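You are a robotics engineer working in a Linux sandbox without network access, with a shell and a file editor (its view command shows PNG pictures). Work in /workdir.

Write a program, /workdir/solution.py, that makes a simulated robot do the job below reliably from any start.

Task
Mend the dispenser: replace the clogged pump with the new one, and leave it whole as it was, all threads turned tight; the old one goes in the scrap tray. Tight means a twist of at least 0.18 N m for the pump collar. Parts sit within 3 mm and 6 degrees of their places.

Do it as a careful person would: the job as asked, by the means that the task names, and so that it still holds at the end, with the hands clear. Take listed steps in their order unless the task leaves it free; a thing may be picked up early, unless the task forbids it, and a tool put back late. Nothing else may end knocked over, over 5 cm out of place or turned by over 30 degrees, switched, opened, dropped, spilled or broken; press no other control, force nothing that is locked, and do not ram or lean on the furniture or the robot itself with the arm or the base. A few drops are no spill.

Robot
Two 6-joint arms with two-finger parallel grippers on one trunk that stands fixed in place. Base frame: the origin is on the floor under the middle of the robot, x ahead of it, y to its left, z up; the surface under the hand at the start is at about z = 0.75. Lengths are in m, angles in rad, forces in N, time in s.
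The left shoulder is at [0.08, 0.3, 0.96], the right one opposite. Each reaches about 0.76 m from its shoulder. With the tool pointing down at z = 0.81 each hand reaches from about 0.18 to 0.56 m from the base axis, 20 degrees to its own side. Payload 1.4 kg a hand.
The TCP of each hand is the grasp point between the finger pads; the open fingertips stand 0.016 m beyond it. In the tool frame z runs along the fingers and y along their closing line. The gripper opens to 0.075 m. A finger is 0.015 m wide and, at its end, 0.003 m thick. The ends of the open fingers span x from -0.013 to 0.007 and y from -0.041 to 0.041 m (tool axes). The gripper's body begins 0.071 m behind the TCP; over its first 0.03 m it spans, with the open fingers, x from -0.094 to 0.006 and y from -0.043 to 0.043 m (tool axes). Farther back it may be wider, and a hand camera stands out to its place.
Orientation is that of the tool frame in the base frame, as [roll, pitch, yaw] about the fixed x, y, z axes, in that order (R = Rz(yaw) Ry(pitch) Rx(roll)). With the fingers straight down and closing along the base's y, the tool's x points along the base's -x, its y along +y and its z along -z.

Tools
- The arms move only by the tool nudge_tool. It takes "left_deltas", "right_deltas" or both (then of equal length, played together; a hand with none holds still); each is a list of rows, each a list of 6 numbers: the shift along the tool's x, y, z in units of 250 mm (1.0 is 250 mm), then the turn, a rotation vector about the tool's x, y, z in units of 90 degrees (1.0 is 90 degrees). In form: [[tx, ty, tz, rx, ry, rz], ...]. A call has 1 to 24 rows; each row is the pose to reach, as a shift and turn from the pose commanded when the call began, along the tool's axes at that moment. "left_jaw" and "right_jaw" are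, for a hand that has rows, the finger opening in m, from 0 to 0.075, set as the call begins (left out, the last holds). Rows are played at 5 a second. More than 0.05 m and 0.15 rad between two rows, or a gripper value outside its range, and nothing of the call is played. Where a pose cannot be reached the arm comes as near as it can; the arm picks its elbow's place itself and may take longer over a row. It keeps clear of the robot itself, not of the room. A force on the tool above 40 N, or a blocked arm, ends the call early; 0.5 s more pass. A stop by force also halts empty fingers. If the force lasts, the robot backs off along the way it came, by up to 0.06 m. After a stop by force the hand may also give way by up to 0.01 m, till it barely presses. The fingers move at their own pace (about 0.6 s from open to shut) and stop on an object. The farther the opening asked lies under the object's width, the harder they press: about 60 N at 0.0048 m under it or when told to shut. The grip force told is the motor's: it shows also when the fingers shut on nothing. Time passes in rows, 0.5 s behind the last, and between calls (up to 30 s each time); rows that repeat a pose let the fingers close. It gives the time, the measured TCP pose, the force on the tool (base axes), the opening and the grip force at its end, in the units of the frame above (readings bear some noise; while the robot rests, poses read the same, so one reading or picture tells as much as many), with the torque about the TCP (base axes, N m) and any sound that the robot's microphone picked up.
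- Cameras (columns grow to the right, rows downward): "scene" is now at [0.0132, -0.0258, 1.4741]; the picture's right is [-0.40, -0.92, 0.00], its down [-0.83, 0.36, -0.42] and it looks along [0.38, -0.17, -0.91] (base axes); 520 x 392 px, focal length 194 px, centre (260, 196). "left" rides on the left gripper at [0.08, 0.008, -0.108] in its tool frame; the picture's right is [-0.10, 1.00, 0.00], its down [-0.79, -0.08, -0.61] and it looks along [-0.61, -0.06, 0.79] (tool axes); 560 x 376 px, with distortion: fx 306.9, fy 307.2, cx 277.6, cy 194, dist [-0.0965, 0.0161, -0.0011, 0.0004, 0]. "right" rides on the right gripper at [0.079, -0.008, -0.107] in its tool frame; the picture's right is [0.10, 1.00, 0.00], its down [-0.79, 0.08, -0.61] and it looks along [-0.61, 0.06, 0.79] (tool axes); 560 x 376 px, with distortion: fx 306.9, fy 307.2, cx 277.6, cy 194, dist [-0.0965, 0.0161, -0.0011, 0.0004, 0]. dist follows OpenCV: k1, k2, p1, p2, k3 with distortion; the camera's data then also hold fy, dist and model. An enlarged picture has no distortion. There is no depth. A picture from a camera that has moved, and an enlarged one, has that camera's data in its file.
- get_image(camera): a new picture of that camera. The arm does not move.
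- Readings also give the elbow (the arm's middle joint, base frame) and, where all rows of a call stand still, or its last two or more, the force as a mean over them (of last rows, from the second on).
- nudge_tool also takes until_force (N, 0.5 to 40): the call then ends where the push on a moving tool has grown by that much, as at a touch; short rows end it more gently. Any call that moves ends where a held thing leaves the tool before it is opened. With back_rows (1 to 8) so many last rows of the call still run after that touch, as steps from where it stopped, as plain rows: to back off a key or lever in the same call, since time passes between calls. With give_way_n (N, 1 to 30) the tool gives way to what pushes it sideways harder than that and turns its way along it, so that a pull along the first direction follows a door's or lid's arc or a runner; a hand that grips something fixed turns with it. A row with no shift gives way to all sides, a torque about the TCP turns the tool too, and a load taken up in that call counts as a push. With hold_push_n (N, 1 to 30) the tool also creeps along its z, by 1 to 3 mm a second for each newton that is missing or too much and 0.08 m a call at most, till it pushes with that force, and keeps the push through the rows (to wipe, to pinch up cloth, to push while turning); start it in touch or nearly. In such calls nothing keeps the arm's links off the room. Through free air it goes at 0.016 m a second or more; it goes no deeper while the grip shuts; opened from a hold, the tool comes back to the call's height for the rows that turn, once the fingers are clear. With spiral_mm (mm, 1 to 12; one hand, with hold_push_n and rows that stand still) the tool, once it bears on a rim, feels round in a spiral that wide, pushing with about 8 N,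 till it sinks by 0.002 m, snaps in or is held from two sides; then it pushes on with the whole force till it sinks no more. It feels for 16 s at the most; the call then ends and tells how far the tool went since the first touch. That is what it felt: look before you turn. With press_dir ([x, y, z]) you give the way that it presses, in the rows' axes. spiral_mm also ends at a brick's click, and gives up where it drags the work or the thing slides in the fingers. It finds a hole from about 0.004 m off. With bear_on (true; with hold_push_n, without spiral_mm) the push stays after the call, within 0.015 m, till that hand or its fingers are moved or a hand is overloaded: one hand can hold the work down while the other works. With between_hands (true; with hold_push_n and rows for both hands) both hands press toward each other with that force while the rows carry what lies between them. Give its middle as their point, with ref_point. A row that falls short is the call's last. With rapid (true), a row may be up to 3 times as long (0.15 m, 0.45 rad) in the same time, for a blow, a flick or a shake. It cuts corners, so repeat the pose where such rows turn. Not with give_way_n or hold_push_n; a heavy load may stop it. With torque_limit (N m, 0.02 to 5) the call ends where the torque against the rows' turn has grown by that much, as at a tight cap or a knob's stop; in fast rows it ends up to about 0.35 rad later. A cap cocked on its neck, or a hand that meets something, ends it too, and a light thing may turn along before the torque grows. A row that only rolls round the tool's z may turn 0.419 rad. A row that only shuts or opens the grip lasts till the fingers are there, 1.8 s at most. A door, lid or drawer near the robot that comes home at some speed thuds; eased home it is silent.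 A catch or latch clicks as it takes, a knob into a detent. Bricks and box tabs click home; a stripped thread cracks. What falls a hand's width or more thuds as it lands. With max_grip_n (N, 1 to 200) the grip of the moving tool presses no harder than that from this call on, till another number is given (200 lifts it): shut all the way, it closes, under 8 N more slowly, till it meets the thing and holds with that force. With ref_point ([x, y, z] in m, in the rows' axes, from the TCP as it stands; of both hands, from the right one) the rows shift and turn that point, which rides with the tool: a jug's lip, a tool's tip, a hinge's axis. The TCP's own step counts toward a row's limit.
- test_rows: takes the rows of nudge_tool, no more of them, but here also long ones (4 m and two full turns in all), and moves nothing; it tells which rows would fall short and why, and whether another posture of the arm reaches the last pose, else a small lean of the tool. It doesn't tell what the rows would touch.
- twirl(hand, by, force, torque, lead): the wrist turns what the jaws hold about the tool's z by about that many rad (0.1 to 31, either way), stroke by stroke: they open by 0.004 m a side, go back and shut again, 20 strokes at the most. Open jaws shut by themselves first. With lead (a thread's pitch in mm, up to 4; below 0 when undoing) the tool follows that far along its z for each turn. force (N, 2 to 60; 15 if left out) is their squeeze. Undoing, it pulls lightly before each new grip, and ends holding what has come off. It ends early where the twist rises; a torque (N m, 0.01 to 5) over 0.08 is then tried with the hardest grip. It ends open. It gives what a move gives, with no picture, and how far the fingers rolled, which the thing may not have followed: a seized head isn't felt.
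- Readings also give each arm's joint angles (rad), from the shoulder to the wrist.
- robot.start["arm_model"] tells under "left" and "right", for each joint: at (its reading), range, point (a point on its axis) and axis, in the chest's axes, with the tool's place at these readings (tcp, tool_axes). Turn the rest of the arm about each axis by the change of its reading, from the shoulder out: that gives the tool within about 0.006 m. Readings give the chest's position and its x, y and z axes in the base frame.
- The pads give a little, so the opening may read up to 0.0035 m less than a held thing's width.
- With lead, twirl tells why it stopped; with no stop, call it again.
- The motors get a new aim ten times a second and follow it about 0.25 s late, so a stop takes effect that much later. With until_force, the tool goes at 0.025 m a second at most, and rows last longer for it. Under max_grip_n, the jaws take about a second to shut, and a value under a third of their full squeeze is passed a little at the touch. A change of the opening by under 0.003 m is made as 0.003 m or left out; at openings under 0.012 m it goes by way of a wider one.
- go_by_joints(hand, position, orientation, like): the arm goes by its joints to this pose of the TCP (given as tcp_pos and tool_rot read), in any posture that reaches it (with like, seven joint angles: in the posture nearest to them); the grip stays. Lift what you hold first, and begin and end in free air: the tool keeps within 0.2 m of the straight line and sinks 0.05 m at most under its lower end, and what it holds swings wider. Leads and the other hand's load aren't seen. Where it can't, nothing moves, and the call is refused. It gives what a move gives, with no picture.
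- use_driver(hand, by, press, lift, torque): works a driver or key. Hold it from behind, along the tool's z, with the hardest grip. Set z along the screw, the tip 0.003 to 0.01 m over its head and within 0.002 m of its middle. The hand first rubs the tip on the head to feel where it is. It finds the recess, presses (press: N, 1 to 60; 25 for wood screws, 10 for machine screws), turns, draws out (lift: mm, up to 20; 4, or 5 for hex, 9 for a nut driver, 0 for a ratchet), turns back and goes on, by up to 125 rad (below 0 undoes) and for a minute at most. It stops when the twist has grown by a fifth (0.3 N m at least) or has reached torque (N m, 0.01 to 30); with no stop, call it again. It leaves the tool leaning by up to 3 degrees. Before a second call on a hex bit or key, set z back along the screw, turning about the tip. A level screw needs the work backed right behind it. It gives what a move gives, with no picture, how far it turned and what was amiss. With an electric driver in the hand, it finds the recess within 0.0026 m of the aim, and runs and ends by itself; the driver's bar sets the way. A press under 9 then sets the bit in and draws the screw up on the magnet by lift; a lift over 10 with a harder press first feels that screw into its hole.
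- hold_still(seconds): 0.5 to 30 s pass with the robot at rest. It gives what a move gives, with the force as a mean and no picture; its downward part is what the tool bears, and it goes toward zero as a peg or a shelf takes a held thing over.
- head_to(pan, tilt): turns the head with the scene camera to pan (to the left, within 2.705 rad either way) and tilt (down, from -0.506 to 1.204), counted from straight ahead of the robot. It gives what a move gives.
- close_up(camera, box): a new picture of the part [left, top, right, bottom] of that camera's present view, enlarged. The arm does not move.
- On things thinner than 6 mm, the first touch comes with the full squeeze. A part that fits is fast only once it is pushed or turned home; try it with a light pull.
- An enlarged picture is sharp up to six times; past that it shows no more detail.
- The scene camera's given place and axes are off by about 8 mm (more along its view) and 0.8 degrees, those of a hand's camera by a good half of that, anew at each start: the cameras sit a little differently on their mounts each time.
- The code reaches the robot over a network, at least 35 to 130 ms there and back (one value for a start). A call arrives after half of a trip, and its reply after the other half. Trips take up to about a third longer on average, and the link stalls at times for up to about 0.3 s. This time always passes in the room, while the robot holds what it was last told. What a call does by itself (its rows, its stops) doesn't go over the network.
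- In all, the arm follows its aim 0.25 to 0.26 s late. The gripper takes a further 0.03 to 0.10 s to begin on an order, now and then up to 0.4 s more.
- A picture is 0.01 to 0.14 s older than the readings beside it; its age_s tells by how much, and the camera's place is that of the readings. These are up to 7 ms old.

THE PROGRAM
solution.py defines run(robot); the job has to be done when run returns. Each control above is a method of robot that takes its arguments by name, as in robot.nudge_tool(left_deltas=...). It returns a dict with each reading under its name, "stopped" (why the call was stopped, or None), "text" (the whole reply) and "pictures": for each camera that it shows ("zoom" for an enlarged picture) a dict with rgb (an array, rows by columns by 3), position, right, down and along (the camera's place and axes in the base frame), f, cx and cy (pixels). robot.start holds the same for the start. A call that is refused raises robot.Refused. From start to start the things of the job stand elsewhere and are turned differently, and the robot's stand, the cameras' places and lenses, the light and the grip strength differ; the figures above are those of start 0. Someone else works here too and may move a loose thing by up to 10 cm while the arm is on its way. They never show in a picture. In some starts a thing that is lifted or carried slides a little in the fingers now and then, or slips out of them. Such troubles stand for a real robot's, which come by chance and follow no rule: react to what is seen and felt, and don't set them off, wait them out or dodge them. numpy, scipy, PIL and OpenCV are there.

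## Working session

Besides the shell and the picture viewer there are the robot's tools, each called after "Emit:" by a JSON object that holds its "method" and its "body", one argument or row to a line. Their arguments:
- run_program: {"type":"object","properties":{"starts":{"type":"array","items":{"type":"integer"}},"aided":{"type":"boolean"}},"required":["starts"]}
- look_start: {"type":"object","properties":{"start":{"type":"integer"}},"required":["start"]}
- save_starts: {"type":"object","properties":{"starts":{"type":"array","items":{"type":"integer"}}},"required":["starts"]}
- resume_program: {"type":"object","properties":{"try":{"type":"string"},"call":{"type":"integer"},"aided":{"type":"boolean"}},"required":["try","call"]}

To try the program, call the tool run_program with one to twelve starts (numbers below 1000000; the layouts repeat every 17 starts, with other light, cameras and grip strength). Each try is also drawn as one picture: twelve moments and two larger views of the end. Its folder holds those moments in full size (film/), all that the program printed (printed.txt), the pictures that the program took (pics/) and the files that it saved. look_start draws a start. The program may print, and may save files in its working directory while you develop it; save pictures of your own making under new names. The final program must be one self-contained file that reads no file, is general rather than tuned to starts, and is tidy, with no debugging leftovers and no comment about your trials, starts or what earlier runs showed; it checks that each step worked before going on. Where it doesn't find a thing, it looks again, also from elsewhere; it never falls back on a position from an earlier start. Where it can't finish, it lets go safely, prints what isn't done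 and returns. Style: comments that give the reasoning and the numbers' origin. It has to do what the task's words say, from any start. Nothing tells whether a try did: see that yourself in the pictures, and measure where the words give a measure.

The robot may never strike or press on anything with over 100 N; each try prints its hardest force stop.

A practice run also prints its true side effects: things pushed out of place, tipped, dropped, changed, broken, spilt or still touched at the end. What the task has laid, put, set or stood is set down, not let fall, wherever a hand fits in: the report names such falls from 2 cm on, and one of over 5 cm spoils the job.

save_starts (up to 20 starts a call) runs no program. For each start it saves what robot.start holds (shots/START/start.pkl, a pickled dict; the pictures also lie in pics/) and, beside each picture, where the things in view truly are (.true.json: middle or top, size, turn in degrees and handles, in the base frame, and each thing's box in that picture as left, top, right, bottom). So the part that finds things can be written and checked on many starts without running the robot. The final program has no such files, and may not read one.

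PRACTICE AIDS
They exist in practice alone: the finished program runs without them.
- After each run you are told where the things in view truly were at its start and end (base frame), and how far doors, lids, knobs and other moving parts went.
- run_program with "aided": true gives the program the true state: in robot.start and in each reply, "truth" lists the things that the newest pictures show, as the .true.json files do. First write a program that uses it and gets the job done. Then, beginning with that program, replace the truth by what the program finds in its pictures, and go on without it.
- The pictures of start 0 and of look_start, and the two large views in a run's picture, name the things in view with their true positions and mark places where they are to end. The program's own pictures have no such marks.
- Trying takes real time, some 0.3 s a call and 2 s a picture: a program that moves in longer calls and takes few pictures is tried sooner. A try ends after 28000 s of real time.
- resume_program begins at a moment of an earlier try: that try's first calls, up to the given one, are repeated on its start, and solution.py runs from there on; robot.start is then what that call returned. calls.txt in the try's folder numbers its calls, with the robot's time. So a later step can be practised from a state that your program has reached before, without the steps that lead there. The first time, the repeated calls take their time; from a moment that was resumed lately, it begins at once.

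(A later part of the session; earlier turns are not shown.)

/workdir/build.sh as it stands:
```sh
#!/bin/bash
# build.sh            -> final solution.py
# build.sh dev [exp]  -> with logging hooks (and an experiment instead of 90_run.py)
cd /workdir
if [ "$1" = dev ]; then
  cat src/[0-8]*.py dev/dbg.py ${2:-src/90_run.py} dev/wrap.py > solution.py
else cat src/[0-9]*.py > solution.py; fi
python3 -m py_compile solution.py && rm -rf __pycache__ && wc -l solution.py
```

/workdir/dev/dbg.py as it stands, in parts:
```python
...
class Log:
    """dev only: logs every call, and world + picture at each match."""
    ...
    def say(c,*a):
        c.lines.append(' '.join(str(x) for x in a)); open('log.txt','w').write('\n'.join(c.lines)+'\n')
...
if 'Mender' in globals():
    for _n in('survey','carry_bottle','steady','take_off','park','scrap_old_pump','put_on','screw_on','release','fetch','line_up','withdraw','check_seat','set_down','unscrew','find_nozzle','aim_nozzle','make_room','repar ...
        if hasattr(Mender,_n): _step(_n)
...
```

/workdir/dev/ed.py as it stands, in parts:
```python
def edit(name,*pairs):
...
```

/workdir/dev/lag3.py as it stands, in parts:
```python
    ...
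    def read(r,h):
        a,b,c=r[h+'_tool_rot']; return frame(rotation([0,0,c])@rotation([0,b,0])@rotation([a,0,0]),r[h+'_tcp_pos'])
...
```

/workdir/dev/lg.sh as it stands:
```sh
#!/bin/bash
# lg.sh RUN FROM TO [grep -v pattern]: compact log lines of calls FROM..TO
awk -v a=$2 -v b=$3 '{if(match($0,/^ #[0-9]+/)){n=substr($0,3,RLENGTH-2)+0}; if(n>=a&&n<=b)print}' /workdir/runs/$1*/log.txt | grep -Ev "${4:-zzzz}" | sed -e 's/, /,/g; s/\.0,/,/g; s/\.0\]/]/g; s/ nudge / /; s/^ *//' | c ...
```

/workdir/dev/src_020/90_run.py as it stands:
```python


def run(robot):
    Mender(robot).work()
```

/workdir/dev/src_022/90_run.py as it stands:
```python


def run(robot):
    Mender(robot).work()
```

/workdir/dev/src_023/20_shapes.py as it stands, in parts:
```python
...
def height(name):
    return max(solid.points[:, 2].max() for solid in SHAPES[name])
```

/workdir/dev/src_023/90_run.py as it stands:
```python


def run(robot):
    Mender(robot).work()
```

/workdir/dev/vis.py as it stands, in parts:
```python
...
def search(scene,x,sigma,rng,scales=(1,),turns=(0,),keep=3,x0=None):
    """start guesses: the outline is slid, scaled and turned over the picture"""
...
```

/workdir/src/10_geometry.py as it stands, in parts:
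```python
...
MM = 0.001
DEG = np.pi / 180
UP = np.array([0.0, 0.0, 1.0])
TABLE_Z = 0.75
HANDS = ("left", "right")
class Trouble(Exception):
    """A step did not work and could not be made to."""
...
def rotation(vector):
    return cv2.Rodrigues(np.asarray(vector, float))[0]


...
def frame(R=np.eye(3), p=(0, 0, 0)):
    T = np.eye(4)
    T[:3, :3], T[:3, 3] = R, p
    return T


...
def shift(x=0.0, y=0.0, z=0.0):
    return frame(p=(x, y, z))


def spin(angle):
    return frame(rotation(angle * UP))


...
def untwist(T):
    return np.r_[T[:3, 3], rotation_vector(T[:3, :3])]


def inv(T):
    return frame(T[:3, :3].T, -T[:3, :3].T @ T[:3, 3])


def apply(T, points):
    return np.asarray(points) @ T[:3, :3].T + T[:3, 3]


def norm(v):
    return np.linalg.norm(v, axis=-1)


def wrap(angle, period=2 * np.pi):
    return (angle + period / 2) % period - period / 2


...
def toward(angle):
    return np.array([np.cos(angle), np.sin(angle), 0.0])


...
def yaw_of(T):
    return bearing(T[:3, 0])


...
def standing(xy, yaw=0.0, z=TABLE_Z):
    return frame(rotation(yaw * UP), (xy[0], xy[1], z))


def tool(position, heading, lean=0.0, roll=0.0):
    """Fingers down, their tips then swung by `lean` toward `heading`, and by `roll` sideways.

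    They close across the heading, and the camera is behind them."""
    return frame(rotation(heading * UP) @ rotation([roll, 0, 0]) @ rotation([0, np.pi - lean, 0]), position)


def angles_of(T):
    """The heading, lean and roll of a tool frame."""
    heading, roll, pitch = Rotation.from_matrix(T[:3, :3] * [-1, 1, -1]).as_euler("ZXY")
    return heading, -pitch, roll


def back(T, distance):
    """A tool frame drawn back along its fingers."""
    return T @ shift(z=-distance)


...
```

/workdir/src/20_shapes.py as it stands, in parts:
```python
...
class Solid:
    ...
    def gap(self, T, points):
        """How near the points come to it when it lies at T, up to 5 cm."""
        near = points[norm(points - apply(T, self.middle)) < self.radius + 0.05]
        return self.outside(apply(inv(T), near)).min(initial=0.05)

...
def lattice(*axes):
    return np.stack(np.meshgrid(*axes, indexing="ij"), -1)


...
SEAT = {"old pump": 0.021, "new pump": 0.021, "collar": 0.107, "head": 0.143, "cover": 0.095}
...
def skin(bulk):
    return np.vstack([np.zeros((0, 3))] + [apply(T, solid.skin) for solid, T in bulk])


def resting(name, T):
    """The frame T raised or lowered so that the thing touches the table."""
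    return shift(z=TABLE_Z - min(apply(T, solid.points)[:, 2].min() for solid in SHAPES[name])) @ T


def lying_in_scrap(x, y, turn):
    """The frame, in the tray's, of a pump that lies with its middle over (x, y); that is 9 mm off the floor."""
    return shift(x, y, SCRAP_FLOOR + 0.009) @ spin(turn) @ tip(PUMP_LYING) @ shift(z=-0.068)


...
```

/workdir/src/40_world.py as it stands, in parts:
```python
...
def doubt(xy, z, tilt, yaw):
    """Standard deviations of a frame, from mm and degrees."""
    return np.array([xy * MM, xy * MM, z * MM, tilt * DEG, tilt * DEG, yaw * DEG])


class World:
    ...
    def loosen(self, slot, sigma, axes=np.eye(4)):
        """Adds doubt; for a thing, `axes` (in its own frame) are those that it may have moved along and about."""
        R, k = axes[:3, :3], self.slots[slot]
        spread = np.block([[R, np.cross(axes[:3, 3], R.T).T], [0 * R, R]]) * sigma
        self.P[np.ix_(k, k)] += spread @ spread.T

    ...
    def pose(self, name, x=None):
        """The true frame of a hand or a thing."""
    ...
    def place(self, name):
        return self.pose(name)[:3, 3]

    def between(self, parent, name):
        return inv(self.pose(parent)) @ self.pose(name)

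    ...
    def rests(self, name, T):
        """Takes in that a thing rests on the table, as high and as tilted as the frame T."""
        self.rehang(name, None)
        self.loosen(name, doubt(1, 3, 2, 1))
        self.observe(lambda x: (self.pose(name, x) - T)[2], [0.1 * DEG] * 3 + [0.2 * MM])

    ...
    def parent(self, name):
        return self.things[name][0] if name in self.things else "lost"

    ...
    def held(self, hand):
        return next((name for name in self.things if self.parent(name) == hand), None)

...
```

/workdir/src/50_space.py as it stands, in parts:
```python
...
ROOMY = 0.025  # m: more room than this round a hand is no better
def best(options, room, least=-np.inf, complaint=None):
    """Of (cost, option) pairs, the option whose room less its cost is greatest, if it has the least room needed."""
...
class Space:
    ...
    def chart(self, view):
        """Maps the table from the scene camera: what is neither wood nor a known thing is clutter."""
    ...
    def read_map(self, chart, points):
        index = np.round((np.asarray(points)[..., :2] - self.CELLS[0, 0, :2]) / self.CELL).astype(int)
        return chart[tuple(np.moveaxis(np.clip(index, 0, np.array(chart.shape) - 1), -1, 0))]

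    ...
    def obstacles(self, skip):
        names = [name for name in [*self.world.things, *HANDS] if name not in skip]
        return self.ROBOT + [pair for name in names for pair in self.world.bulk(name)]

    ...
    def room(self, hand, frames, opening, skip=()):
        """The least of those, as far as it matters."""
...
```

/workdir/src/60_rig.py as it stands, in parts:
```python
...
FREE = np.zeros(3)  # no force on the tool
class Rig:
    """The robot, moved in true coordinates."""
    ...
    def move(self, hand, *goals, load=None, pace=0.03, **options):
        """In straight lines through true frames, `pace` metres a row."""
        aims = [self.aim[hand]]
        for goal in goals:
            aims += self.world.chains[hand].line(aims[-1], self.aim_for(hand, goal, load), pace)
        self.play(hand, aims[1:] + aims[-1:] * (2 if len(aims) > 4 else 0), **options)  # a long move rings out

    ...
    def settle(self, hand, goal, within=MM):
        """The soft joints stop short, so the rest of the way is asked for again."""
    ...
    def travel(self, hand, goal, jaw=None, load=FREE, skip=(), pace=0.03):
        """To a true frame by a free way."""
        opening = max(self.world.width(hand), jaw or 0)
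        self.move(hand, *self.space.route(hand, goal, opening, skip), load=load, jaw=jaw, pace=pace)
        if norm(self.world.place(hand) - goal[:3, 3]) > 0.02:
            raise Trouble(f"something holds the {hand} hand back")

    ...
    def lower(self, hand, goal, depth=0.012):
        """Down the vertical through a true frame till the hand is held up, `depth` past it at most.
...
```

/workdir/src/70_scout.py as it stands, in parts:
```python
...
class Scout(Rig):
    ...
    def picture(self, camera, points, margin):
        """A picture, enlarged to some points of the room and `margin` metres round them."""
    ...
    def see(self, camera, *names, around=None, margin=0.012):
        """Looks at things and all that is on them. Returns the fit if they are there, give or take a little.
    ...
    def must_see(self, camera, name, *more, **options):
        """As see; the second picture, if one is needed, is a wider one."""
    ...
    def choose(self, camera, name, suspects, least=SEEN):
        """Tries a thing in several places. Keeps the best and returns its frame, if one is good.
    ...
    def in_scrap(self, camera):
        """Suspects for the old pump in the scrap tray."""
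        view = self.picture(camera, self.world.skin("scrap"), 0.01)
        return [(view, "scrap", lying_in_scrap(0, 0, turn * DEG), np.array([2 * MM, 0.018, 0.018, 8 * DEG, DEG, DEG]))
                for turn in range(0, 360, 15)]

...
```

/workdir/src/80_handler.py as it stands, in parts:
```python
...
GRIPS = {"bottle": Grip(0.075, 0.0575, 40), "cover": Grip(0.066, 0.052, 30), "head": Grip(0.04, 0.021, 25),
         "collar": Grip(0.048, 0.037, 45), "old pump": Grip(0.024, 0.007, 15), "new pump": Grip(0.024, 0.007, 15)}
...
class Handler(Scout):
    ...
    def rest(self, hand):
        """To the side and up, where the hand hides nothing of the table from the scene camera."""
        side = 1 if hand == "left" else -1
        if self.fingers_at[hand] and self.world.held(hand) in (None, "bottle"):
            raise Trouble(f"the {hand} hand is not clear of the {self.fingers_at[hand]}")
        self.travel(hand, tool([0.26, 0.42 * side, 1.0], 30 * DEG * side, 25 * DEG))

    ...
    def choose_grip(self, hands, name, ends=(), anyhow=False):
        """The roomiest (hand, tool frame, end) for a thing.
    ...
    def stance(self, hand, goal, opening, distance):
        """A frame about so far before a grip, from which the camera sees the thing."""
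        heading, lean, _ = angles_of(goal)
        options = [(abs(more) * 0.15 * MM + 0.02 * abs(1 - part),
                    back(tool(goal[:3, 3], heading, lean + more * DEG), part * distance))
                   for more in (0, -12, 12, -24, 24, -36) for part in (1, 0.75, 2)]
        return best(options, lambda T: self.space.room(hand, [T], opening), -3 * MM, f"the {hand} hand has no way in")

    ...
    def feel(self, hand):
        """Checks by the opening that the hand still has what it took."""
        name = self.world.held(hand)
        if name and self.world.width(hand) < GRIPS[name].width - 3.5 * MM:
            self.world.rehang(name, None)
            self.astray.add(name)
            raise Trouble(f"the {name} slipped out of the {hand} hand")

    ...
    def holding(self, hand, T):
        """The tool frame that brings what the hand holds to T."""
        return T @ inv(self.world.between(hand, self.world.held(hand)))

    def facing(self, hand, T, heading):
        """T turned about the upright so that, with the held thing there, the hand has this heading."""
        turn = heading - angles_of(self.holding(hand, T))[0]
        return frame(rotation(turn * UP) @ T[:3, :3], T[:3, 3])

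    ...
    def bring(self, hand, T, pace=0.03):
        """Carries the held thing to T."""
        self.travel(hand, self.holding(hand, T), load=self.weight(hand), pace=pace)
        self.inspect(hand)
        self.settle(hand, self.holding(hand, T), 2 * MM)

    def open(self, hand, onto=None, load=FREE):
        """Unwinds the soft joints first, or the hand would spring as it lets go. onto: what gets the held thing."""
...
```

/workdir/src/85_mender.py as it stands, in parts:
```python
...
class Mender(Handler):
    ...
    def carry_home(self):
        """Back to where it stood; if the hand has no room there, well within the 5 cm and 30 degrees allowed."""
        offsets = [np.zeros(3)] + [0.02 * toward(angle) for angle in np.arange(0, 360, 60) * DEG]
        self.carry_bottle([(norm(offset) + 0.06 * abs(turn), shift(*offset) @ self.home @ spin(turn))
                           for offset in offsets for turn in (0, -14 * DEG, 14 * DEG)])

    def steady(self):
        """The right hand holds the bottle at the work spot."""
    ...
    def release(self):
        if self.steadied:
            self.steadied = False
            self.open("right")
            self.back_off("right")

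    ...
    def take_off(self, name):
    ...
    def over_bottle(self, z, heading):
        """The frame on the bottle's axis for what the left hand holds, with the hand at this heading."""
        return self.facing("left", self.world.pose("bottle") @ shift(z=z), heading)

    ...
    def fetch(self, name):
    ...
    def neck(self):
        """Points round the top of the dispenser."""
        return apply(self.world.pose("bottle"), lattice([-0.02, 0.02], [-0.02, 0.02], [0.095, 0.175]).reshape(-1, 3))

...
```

```bash
cd /workdir/dev; cat ed.py; cat > /tmp/e.py <<'E'
from ed import edit
edit('20', '(18, 94.5, 59.5, 10), colour="red")]', '(18, 94.5, 59.5, 10), colour="red", creases=[1])]')
edit('50', '''        return min(solid.gap(F, line) for solid, F in self.obstacles([*skip, *HANDS, "cover"]))''',
'''        # It can see through the cover, but poorly.
        return min(max(solid.gap(F, line), 0 if solid.clear else -1) for solid, F in self.obstacles([*skip, *HANDS]))''')
edit('80',
'''        self.travel(hand, tool([0.26, 0.42 * side, 1.0], 30 * DEG * side, 25 * DEG))
''','''        # With a part in it, the hand stays over the table.
        options = [(0.1 * (x + y), tool([0.26 + x, (0.42 - y) * side, 1.0], 30 * DEG * side, 25 * DEG))
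                   for x in (0, 0.04, 0.08) for y in (0, 0.04, 0.08)]
        inland = lambda T: min(self.space.read_map(self.space.to_edge, T[:3, 3]) - 0.03, ROOMY)
        self.travel(hand, best(options, inland) if self.world.held(hand) else options[0][1])
        self.feel(hand)
''',
'''    def take(self, hand, name, goal):
''','''    def approach(self, hand, name, goal):
        self.travel(hand, self.stance(hand, goal, GRIPS[name].opening, 0.1), jaw=GRIPS[name].opening)
        self.must_see(hand, name, margin=0.035)

    def take(self, hand, name, goal):
''',
'''            self.travel(hand, self.stance(hand, goal(), grip.opening, 0.1), jaw=grip.opening)
            self.must_see(hand, name, margin=0.035)
''','''            self.approach(hand, name, goal())
''',
'''        self.move(hand, goal(), pace=0.008)
''','''        for way in (0.02, 0.01, 0):  # in one go, friction would lead it up to 5 mm aside
            self.move(hand, back(goal(), way), pace=0.005)
''',
'''        self.world.rests(name, T)
        self.see(hand, name)
''','''        self.world.rests(name, resting(name, T))
        self.see(hand, name)
''')
edit('85',
'''        self.space.chart(overview)
''','''        self.space.chart(overview)
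        if self.searches["spares"] != self.spares_checked and world.parent("new pump") == "spares" and not world.held("left"):
            # The head's camera errs by up to 3 cm, too much to work beside that tray. One close look mends it for all things.
            self.spares_checked = self.searches["spares"]
            with suppress(NoRoom):
                self.approach("left", "new pump", self.choose_grip(["left"], "new pump")[1])
            self.rest("left")
            self.space.chart(overview)
''',
'''self.fitted, self.searches = None, False, set(), Counter()
''','''self.fitted, self.searches = None, False, set(), Counter()
        self.spares_checked = 0
''',
'''        self.release()
        if norm(untwist(inv(self.home) @ world.pose("bottle")) * np.repeat([1, 0.05], 3)) > 0.01:
            self.carry_home()
        for hand in HANDS:
            self.rest(hand)
''','''        self.release()
        self.rest("right")
        if norm(untwist(inv(self.home) @ world.pose("bottle")) * np.repeat([1, 0.05], 3)) > 0.01:
            self.carry_home()
            self.rest("right")
''',
'''        frame_of = lambda option: self.facing(hand, standing(option[0]), option[1])
''','''        # If the fingertips have come to stand out under the part, they touch first and it settles the last bit.
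        tips = apply(inv(world.pose(name)), world.skin(hand))[:, 2].min()
        frame_of = lambda option: self.facing(hand, standing(option[0], z=TABLE_Z + max(2 * MM - tips, 0)), option[1])
''',
'''        self.must_see("right", "scrap", margin=0.03)
''','''        # Only one end of the tray is in view from here, and this far out the hand may be 4 cm off.
        view, T = self.picture("right", world.skin("scrap"), 0.03), world.pose("scrap")
        suspects = [(view, None, T @ shift(x, y), doubt(7, 0.3, 0.1, 3))
                    for x in np.arange(-3, 4) * 0.015 for y in (-0.02, 0, 0.02)]
        if self.choose("right", "scrap", suspects, self.SURE) is None:
            self.astray.add("scrap")
            raise Trouble("the scrap tray is not where it was")
''',
'''        if self.choose("right", "old pump", self.in_scrap("right")) is None:
''','''        if self.choose("right", "old pump", self.in_scrap("right")) is None:
''',
'''            raise Trouble("the old pump is not to be seen in the scrap tray")
''','''            raise Trouble("the old pump is not to be seen in the scrap tray")
        self.rest("right")
''',
('    def neck(self):','        if name == "head":\n            press(12)'),
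'''    def neck(self, low=0.095):
        """Points round the top of the dispenser, from this height up."""
        return apply(self.world.pose("bottle"), lattice([-0.02, 0.02], [-0.02, 0.02], [low, 0.175]).reshape(-1, 3))

    def way_on(self, name):
        """Chooses how the hand is turned to put its part on. Returns the hand's frame by the part's height."""
        world = self.world
        family = world.family("bottle")
        ahead = world.chains["left"].ahead(world.place("bottle"))
        # The head goes on with its nozzle as it was if there is room for that; else it is turned afterwards.
        liked = angles_of(self.holding("left", world.pose("bottle") @ self.seats[name]))[0] if name == "head" else ahead
        options = [(abs(off) * (0.015 if name == "head" else 0.002), liked + off) for off in np.arange(-180, 180, 10) * DEG]
        heading = best(options, lambda heading: self.space.room("left", [
            self.holding("left", self.over_bottle(z, heading)) for z in (SEAT[name], self.GATES[name][0])
        ], GRIPS[name].opening, family))
        if name != "head":
            return lambda z: self.over_bottle(z, heading)
        world.loosen("new pump", doubt(0.6, 0, 0, 0))  # its play in the neck is as much as the head forgives
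        turn = spin(yaw_of(inv(world.pose("new pump")) @ self.over_bottle(0, heading)))
        return lambda z: world.pose("new pump") @ shift(z=z - SEAT["new pump"]) @ turn

    def line_up(self, name, at, z, load=None):
        """Brings the held part to a height on the axis, by both hands' cameras."""
        self.move("left", self.holding("left", at(z + 0.004)), pace=0.008, load=load)
        for _ in range(2):
            for camera, margin in (("right", 0.015), ("left", 0.025)):
                self.see(camera, name, "bottle", around=self.neck(0.13 if name == "head" else 0.095), margin=margin)
            self.settle("left", self.holding("left", at(z)), 0.6 * MM)

    def put_on(self, name):
        world = self.world
        self.steady()
        if world.held("left") != name:
            self.fetch(name)
        if not self.steadied:
            self.rest("left")
            self.steady()
        at, gates = self.way_on(name), self.GATES[name]
        z = SEAT[name] + self.THREAD * (name == "collar")
        above = lambda: world.between("bottle", name)[2, 3] - z

        def press(force, T=np.eye(4)):
            with suppress(Trouble):  # a hard push may end as a blocked arm
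                self.move("left", self.holding("left", at(z + above()) @ T), load=force * UP)

        self.bring("left", at(gates[0] + 0.008))
        for gate in gates[:-1]:
            self.line_up(name, at, gate)
        for attempt in range(7):
            self.line_up(name, at, gates[-1], FREE if attempt else None)
            self.lower("left", self.holding("left", at(z) @ shift(*0.5 * MM * np.sqrt(attempt) * toward(2.4 * attempt))))
            self.see("right", name, "bottle", around=self.neck())
            # Caught on a rim, it is wriggled under a light push; if friction holds it there, it is set on anew.
            for k in range(4):
                if above() > 4 * MM:
                    press(4, frame(rotation((-1) ** k * 10 * DEG * UP), 0.4 * MM * k * toward(2.4 * k)))
            if above() < 4 * MM:
                break
        else:
            raise Trouble(f"the {name} does not go on")
        if name == "head":
            press(12)''',
'"head": (0.165,)','"head": (0.162,)')
edit('70',
'''        return [(view, "scrap", lying_in_scrap(0, 0, turn * DEG), np.array([2 * MM, 0.018, 0.018, 8 * DEG, DEG, DEG]))
                for turn in range(0, 360, 15)]''',
'''        sigma = np.array([2 * MM, 0.01, 0.012, 8 * DEG, DEG, DEG])  # it lies with its x down
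        return [(view, "scrap", lying_in_scrap(0, y, turn * DEG), sigma) for turn in range(0, 360, 15)
                for y in ((-0.025, 0, 0.025) if abs(wrap(turn, 180)) <= 15 else (0,))]''')
E
PYTHONPATH=.:$PYTHONPATH python3 /tmp/e.py; cd ..; grep -n "press(12)" -B3 -A6 src/85*
```

```text
def edit(name,*pairs):
    import glob
    p=glob.glob(f'/workdir/src/{name}*')[0]; s=open(p).read()
    for a,b in zip(pairs[::2],pairs[1::2]):
        if isinstance(a,tuple):
            i=s.index(a[0]); j=s.index(a[1],i+1) if a[1] else len(s); s=s[:i]+b+s[j:]
        else:
            assert s.count(a)==1,(name,s.count(a),a); s=s.replace(a,b)
    open(p,'w').write(s)
493-        else:
494-            raise Trouble(f"the {name} does not go on")
495-        if name == "head":
496:            press(12)        if name == "head":
497:            press(12)
498-        if name == "cover":  # it snaps home at 15 to 20 N, and pops off at a small pull
499-            self.heard = ""
500-            for force in range(12, 37, 4):
501-                press(force)
502-                if "snap" in self.heard:
503-                    break
```

```bash
cd /workdir/dev; cat > /tmp/e.py <<'E'
from ed import edit
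edit('85','''            press(12)        if name == "head":
''','',
'''        self.spares_checked = 0
''','',
'''        for name in [name for name in world.things if name in self.astray]:
''','''        lost = [name for name in world.things if name in self.astray]
        for name in lost:
''',
'''        if self.searches["spares"] != self.spares_checked and world.parent("new pump") == "spares" and not world.held("left"):
            # The head's camera errs by up to 3 cm, too much to work beside that tray. One close look mends it for all things.
            self.spares_checked = self.searches["spares"]
            with suppress(NoRoom):
''','''        if "spares" in lost and world.parent("new pump") == "spares":
            # The head's camera errs by up to 3 cm, too much to work beside that tray. A close look mends most of it.
            with suppress(NoRoom):
''')
E
PYTHONPATH=.:$PYTHONPATH python3 /tmp/e.py; sed -i "s/'fetch','line_up',/'fetch','way_on',/" dbg.py; cd ..; cat dev/resume.py; cat dev/ins.py; grep -E "^>> (line_up|put_on) head" runs/026_start11/log.txt runs/026_start56/log.txt
```

```text
# resume.py RUN N [body.py]: dev build that goes on from the state saved at call N of RUN
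import sys,pickle,glob,base64,zlib,subprocess
d=sorted(glob.glob(f'/workdir/runs/{sys.argv[1]}*'))[0]; S=pickle.load(open(d+'/states.pkl','rb'))[int(sys.argv[2])]
body=open(sys.argv[3]).read() if len(sys.argv)>3 else 'def go(m):\n    m.rise=lambda:0; s=m.survey\n    def first(): m.survey=s\n    m.survey=first; m.work()\n'
open('/workdir/dev/_resume.py','w').write(f"\nimport base64,zlib\nSTATE=pickle.loads(zlib.decompress(base64.b64decode({base64.b64encode(zlib.compress(S))!r})))\n{body}\ndef run(robot): go(restore(robot,STATE))\n")
subprocess.run(['/workdir/build.sh','dev','dev/_resume.py']); s=pickle.loads(S); print(d.split('/')[-1],'call',s['n']+s['base'])
import re,glob,sys
for part in sys.argv[2:]:
  for d in sorted(glob.glob('/workdir/runs/'+sys.argv[1]+'*')):
    L=open(d+'/log.txt').read()
    for m in re.finditer(r'>> line_up %s @(\d+)(.*?)(?=left_jaw|>> withdraw)'%part,L,re.S):
        rows=[]
        for l in m[2].split('\n'):
            k=re.search(r'#(\d+) t\d+ nudge l (\d+)x(\[.*?\]).*? p (\[.*?\]) F (\[.*?\])',l)
            if k: rows.append((int(k[2]),eval(k[3]),eval(k[4]),eval(k[5])))
            elif 'look' in l: rows.append(None)
        if None not in rows: continue
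        last=max(i for i,r in enumerate(rows) if r is None); after=rows[last+1:]
        wr=[r for r in after if abs(r[1][5])>6]; pre=[r for r in rows[:last] if r]
        print(part,d.split('/')[-1][:16],m[1],'stall %.0f F%.0f'%(pre[-1][2][2],pre[-1][3][2]),'wr',len(wr),[round(r[2][2]) for r in wr[-2:]],'end',[(round(r[2][2]),round(r[3][2])) for r in after[len(wr):]][:3]) if wr or part!='head' and 0 else print('.',end='')
  print()
runs/026_start11/log.txt:>> put_on head @538 t753
runs/026_start11/log.txt:>> line_up head @555 t773
runs/026_start11/log.txt:>> put_on head @604 t826
runs/026_start11/log.txt:>> line_up head @619 t849
runs/026_start11/log.txt:>> put_on head @641 t877
runs/026_start11/log.txt:>> line_up head @673 t922
runs/026_start11/log.txt:>> put_on head @740 t1018
runs/026_start11/log.txt:>> line_up head @769 t1052
runs/026_start11/log.txt:>> put_on head @820 t1107
runs/026_start11/log.txt:>> line_up head @837 t1132
runs/026_start56/log.txt:>> put_on head @513 t710
runs/026_start56/log.txt:>> line_up head @526 t728
runs/026_start56/log.txt:>> put_on head @574 t782
runs/026_start56/log.txt:>> line_up head @591 t807
```

```bash
cd /workdir; cat > /tmp/body.py <<'E'
def go(m):
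    for i in range(6):
        m.put_on("head")
        m.take_off("head")
E
python3 dev/resume.py 026_start11 555 /tmp/body.py; cat > dev/ins.py <<'E'
import re,glob,sys
# per insertion: attempts as the number of wriggles in each
for part in sys.argv[2:]:
  print(part,end=': ')
  for d in sorted(glob.glob('/workdir/runs/'+sys.argv[1]+'*')):
    L=open(d+'/log.txt').read()
    for m in re.finditer(r'>> way_on %s @(\d+)(.*?)(?=left_jaw|>> withdraw)'%part,L,re.S):
        out=[]
        for l in m[2].split('\n'):
            if l.startswith('LOWER'): out.append(0)
            k=re.search(r'#(\d+) t\d+ nudge l (\d+)x(\[.*?\]).*? p (\[.*?\]) F (\[.*?\])',l)
            if k and out and abs(eval(k[3])[5])>6: out[-1]+=1
        print(''.join(map(str,out)),end=' ')
  print()
E
cat >> dev/dbg.py <<'E'
if 'Mender' in globals():
    _lower=Rig.lower
    def _l(self,hand,goal,*a,**k):
        r=_lower(self,hand,goal,*a,**k); Log.say('LOWER %.1f'%(r*1e3)); return r
    Rig.lower=_l
E
python3 dev/resume.py 026_start11 555 /tmp/body.py
```

```text
2211 solution.py
026_start11 call 555
2216 solution.py
026_start11 call 555
```

Emit:
{"method": "resume_program", "body": {
  "try": "026_start11",
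  "call": 555
}}

```text
start 11: the program ran to its end; ended at 1017 s after 265 calls; force stops 0; side effects: disp bottle is still touched; disp head is still touched; picture: runs/029_start11/film.png
truly, at the start (base frame, m): hand wash dispenser middle [0.531, 0.244, 0.81], turned -48.0 degrees; pump head middle [0.528, 0.241, 0.904], turned -48.0 degrees; pump collar middle [0.531, 0.244, 0.867], turned -48.0 degrees; dust cover middle [0.531, 0.244, 0.884], turned -48.0 degrees; clogged pump middle [0.531, 0.244, 0.839], turned -48.0 degrees; disp scrap top [0.415, -0.298, 0.754], turned -118.0 degrees; scrap tray middle [0.415, -0.298, 0.759], turned -118.0 degrees; green spares tray middle [0.5, 0.4, 0.793], turned -96.0 degrees; crumpled wet wipe middle [0.644, -0.176, 0.762], its own corners [[0.578, -0.137, 0.778], [0.61, -0.213, 0.753], [0.68, -0.23, 0.77], [0.669, -0.133, 0.753]], 54% lying open; fresh wet wipe middle [0.69, -0.291, 0.76], its own corners [[0.614, -0.272, 0.76], [0.615, -0.31, 0.76], [0.765, -0.31, 0.76], [0.764, -0.272, 0.76]], 65% lying open; pack of wet wipes middle [0.69, -0.292, 0.759]; leaflet middle [0.701, 0.131, 0.883], turned -93.0 degrees; plastic basket middle [0.723, -0.243, 0.788], turned -90.0 degrees; dish cloth middle [0.593, -0.592, 0.751], its own corners [[0.498, -0.493, 0.751], [0.493, -0.681, 0.751], [0.681, -0.688, 0.751], [0.687, -0.5, 0.751]], 100% lying open; folded wet wipe middle [0.758, -0.17, 0.755], its own corners [[0.725, -0.132, 0.753], [0.724, -0.132, 0.753], [0.725, -0.133, 0.754], [0.726, -0.132, 0.754]], 27% lying open
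truly, at the end (base frame, m): hand wash dispenser middle [0.38, 0.148, 0.81], turned -144.0 degrees; new pump middle [0.38, 0.147, 0.839], turned -138.0 degrees; pump head middle [0.376, 0.151, 0.931], turned -139.0 degrees; pump collar middle [0.38, 0.148, 0.867], turned -145.0 degrees; dust cover middle [0.383, 0.425, 0.789], turned -123.0 degrees; green spares tray middle [0.499, 0.401, 0.793], turned -96.0 degrees; leaflet middle [0.701, 0.131, 0.883], turned -93.0 degrees; crumpled wet wipe middle [0.644, -0.176, 0.762], its own corners [[0.578, -0.137, 0.778], [0.61, -0.213, 0.753], [0.68, -0.23, 0.77], [0.669, -0.133, 0.753]], 54% lying open; scrap tray middle [0.415, -0.298, 0.759], turned -118.0 degrees
```

```bash
cd /workdir; python3 dev/ins.py 029 head; cat runs/029*/printed.txt; dev/lg.sh 029 1 32 | cut -c1-140 | awk '!/look/ || !s[$1]++'
```

```text
head: 0 50 0 0 0 0 
#1 t777 l 18x[-43.3,-148.4,-146.1,11,-1,47.9]  p [368.6,147.1,941.2] F [-0.8,0.5,0.9] Mz 0.02 w 21.3 g 21 
#2 look left x2.8 z2 0 head 0.88/70
#3 t778 l 1x[-1.8,0.2,2.4,0.3,0.1,0.3]  p [368.7,146.7,937.5] F [-1,0.6,-0.9] Mz 0.0 w 21.3 g 22 
#4 t779 l 1x[-0.6,-0.3,2.4,0,-0.4,-0]  p [369.2,145.8,937.4] F [-0.6,-0.5,0.3] Mz 0.05 w 21.3 g 21 
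#5 look right x2.2 z2 1 head 0.85/6 bottle 0.45/12 collar 0.65/10 new pump 0.78/10
#6 look left x1.4 z2 1 head 0.77/31 bottle 0.56/17 collar 0.78/25 new pump 0.84/12
#7 t782 l 1x[0.4,0.4,7.2,0.1,-0.3,-0.5]  p [370,144.6,931.7] F [-0.6,-0.1,0.5] Mz -0.01 w 21.3 g 21 
#8 t782 l 1x[0.9,0.2,-0.3,-0.2,0.3,-0.5]  p [370.3,144.6,931.6] F [-0.4,-1.1,0.6] Mz -0.03 w 21.3 g 22 
#9 t783 l 1x[1.1,-0,-0.5,-0,0.3,-0.2]  p [369.4,144.3,930.4] F [-0.4,-0.6,0.7] Mz -0.01 w 21.3 g 21 
#10 t784 l 1x[0.5,0.9,-1.6,-0.2,-0.2,0]  p [369.6,145.1,930.6] F [-1.3,0.2,-1.7] Mz 0.01 w 21.3 g 22 
#11 look right x2.2 z2 0 head 0.95/11 bottle 0.44/12 collar 0.62/9 new pump 0.96/14
#12 look left x1.3 z2 1 head 0.83/32 bottle 0.87/35 collar 0.71/20 new pump 0.81/9
#13 t786 l 1x[-0.4,1.7,-1.2,-0.2,0.1,0.4]  p [370,145.7,930.3] F [-0.2,0.5,0] Mz 0.01 w 21.3 g 21 
#14 t787 l 1x[-0.1,0,-1.5,0.1,-0.1,0.2]  p [370.3,146,930.8] F [0.4,0.3,-0.4] Mz 0.05 w 21.3 g 21 
#15 t788 l 1x[-0.1,-0.4,-1,-0.1,-0.2,-0.3]  p [369.9,146.2,931.7] F [-0.3,0.1,-0.4] Mz 0.02 w 21.3 g 21 
#16 t789 l 1x[0.8,-0.4,3.9,0,-0.1,0.1]  p [370.7,145.7,930.3] F [0.4,-1,0.2] Mz 0.02 w 21.3 g 21 
#17 t790 l 2x[1.7,-0.8,3.7,0.1,0.1,0]  p [369.5,146.2,926.9] F [0.3,-0.6,0.9] Mz -0.01 w 21.3 g 21 
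#18 t790 l 2x[0.6,-0,4,0,0,0.1]  p [370.6,146.2,924] F [0.3,-1.1,0.7] Mz 0.02 w 21.3 g 21 
#19 t792 l 2x[1.3,-1,3.8,0.2,0.3,0.1]  p [370.7,146.2,919.7] F [-3,1.6,-1.3] Mz 0.07 w 21.3 g 21 
#20 t792 l 2x[1.2,-1.1,3.9,-0,0.5,0]  p [369.9,144.7,916.7] F [2.3,-0.6,0.4] Mz -0.02 w 21.3 g 21 
#21 t793 l 2x[2,0.5,3.7,0,0.3,-0.2]  p [370,145.5,913.2] F [-1.7,1.4,1.6] Mz 0.02 w 21.3 g 21 
#22 t794 l 2x[1.4,-0,3.8,-0.2,0,-0.1]  p [369.7,144.8,912.6] F [-0.3,0.9,6.2] Mz 0.01 w 21.3 g 21 
#23 t796 l 2x[1.7,0.6,3.7,-0,0,-0.1]  p [370,145.3,912.8] F [0.7,-0.7,6.2] Mz 0.0 w 21.3 g 21 
LOWER 0.1
#24 look right x1.7 z2 0 head 1.00/17 bottle 0.64/15 collar 0.92/15 new pump 1.00/0
#25 t797 l 2x[20.6,-11.3,12.9,3.4,5,-0.1]  p [369.5,146.1,911.4] F [-1.1,0,10.6] Mz 0.09 w 21.3 g 21 
#26 t799 l 6x[-18.1,8.2,-19.6,-2.6,-5.3,0.5]  p [370.4,146.3,913.2] F [1.1,-0.9,3.8] Mz 0.01 w 21.3 g 21 
#27 t800 l 1x[0,0,0,0,0,0] {'left_jaw': 0.04} p [368.7,147.8,911.3] F [0.7,0,0.8] Mz 0.0 w 40.3 g 0 
#28 t802 l 7x[-2.7,3.2,-44.5,-0.5,-1.2,0]  p [363.3,157.1,946.4] F [-0.3,0.5,-0.5] Mz 0.0 w 40.3 g 0 
>> take_off head @28 t802
>> find_nozzle  @28 t802
#29 look left x2.6 z2 1 bottle 0.77/26 collar 0.70/31 head 0.86/83 new pump 0.33/0
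= head est [370.3,145.6,893.6] yaw -145 tilt 0.7
= bottle est [370,146.1,750] yaw -55 tilt 0.0
#30 t803 l 1x[-4.1,-0.1,-7,-0,1,0.7] {'left_jaw': 0.04} p [364,155.1,956.8] F [0.2,0.7,0.3] Mz -0.03 w 40.3 g 0 
#31 look left x1.9 z2 3 bottle 0.91/48 collar 0.81/29 head 0.85/58 new pump 0.50/0
#32 t804 l 2x[-1.8,-1,15.4,-0.1,0.4,0.3]  p [367.1,151.2,946.6] F [0,0.2,1.6] Mz -0.04 w 40.3 g 0 
```

```bash
cd /workdir; ./build.sh dev; cat dev/sum.sh
```

```text
2211 solution.py
#!/bin/bash
# sum.sh RUN : troubles, sounds and seats of all tries of a run
for d in /workdir/runs/$1*; do echo "== $(basename $d) $(grep -c . $d/calls.txt) calls"; grep -E '^!!|heard|Error|stopped|out of reach' $d/log.txt | grep -Ev 'heard: (pop|snap) *$' | sed -e 's/, /,/g; s/\.0,/,/g' | cut -c1-${2:-260} | head -${3:-8}; done
```

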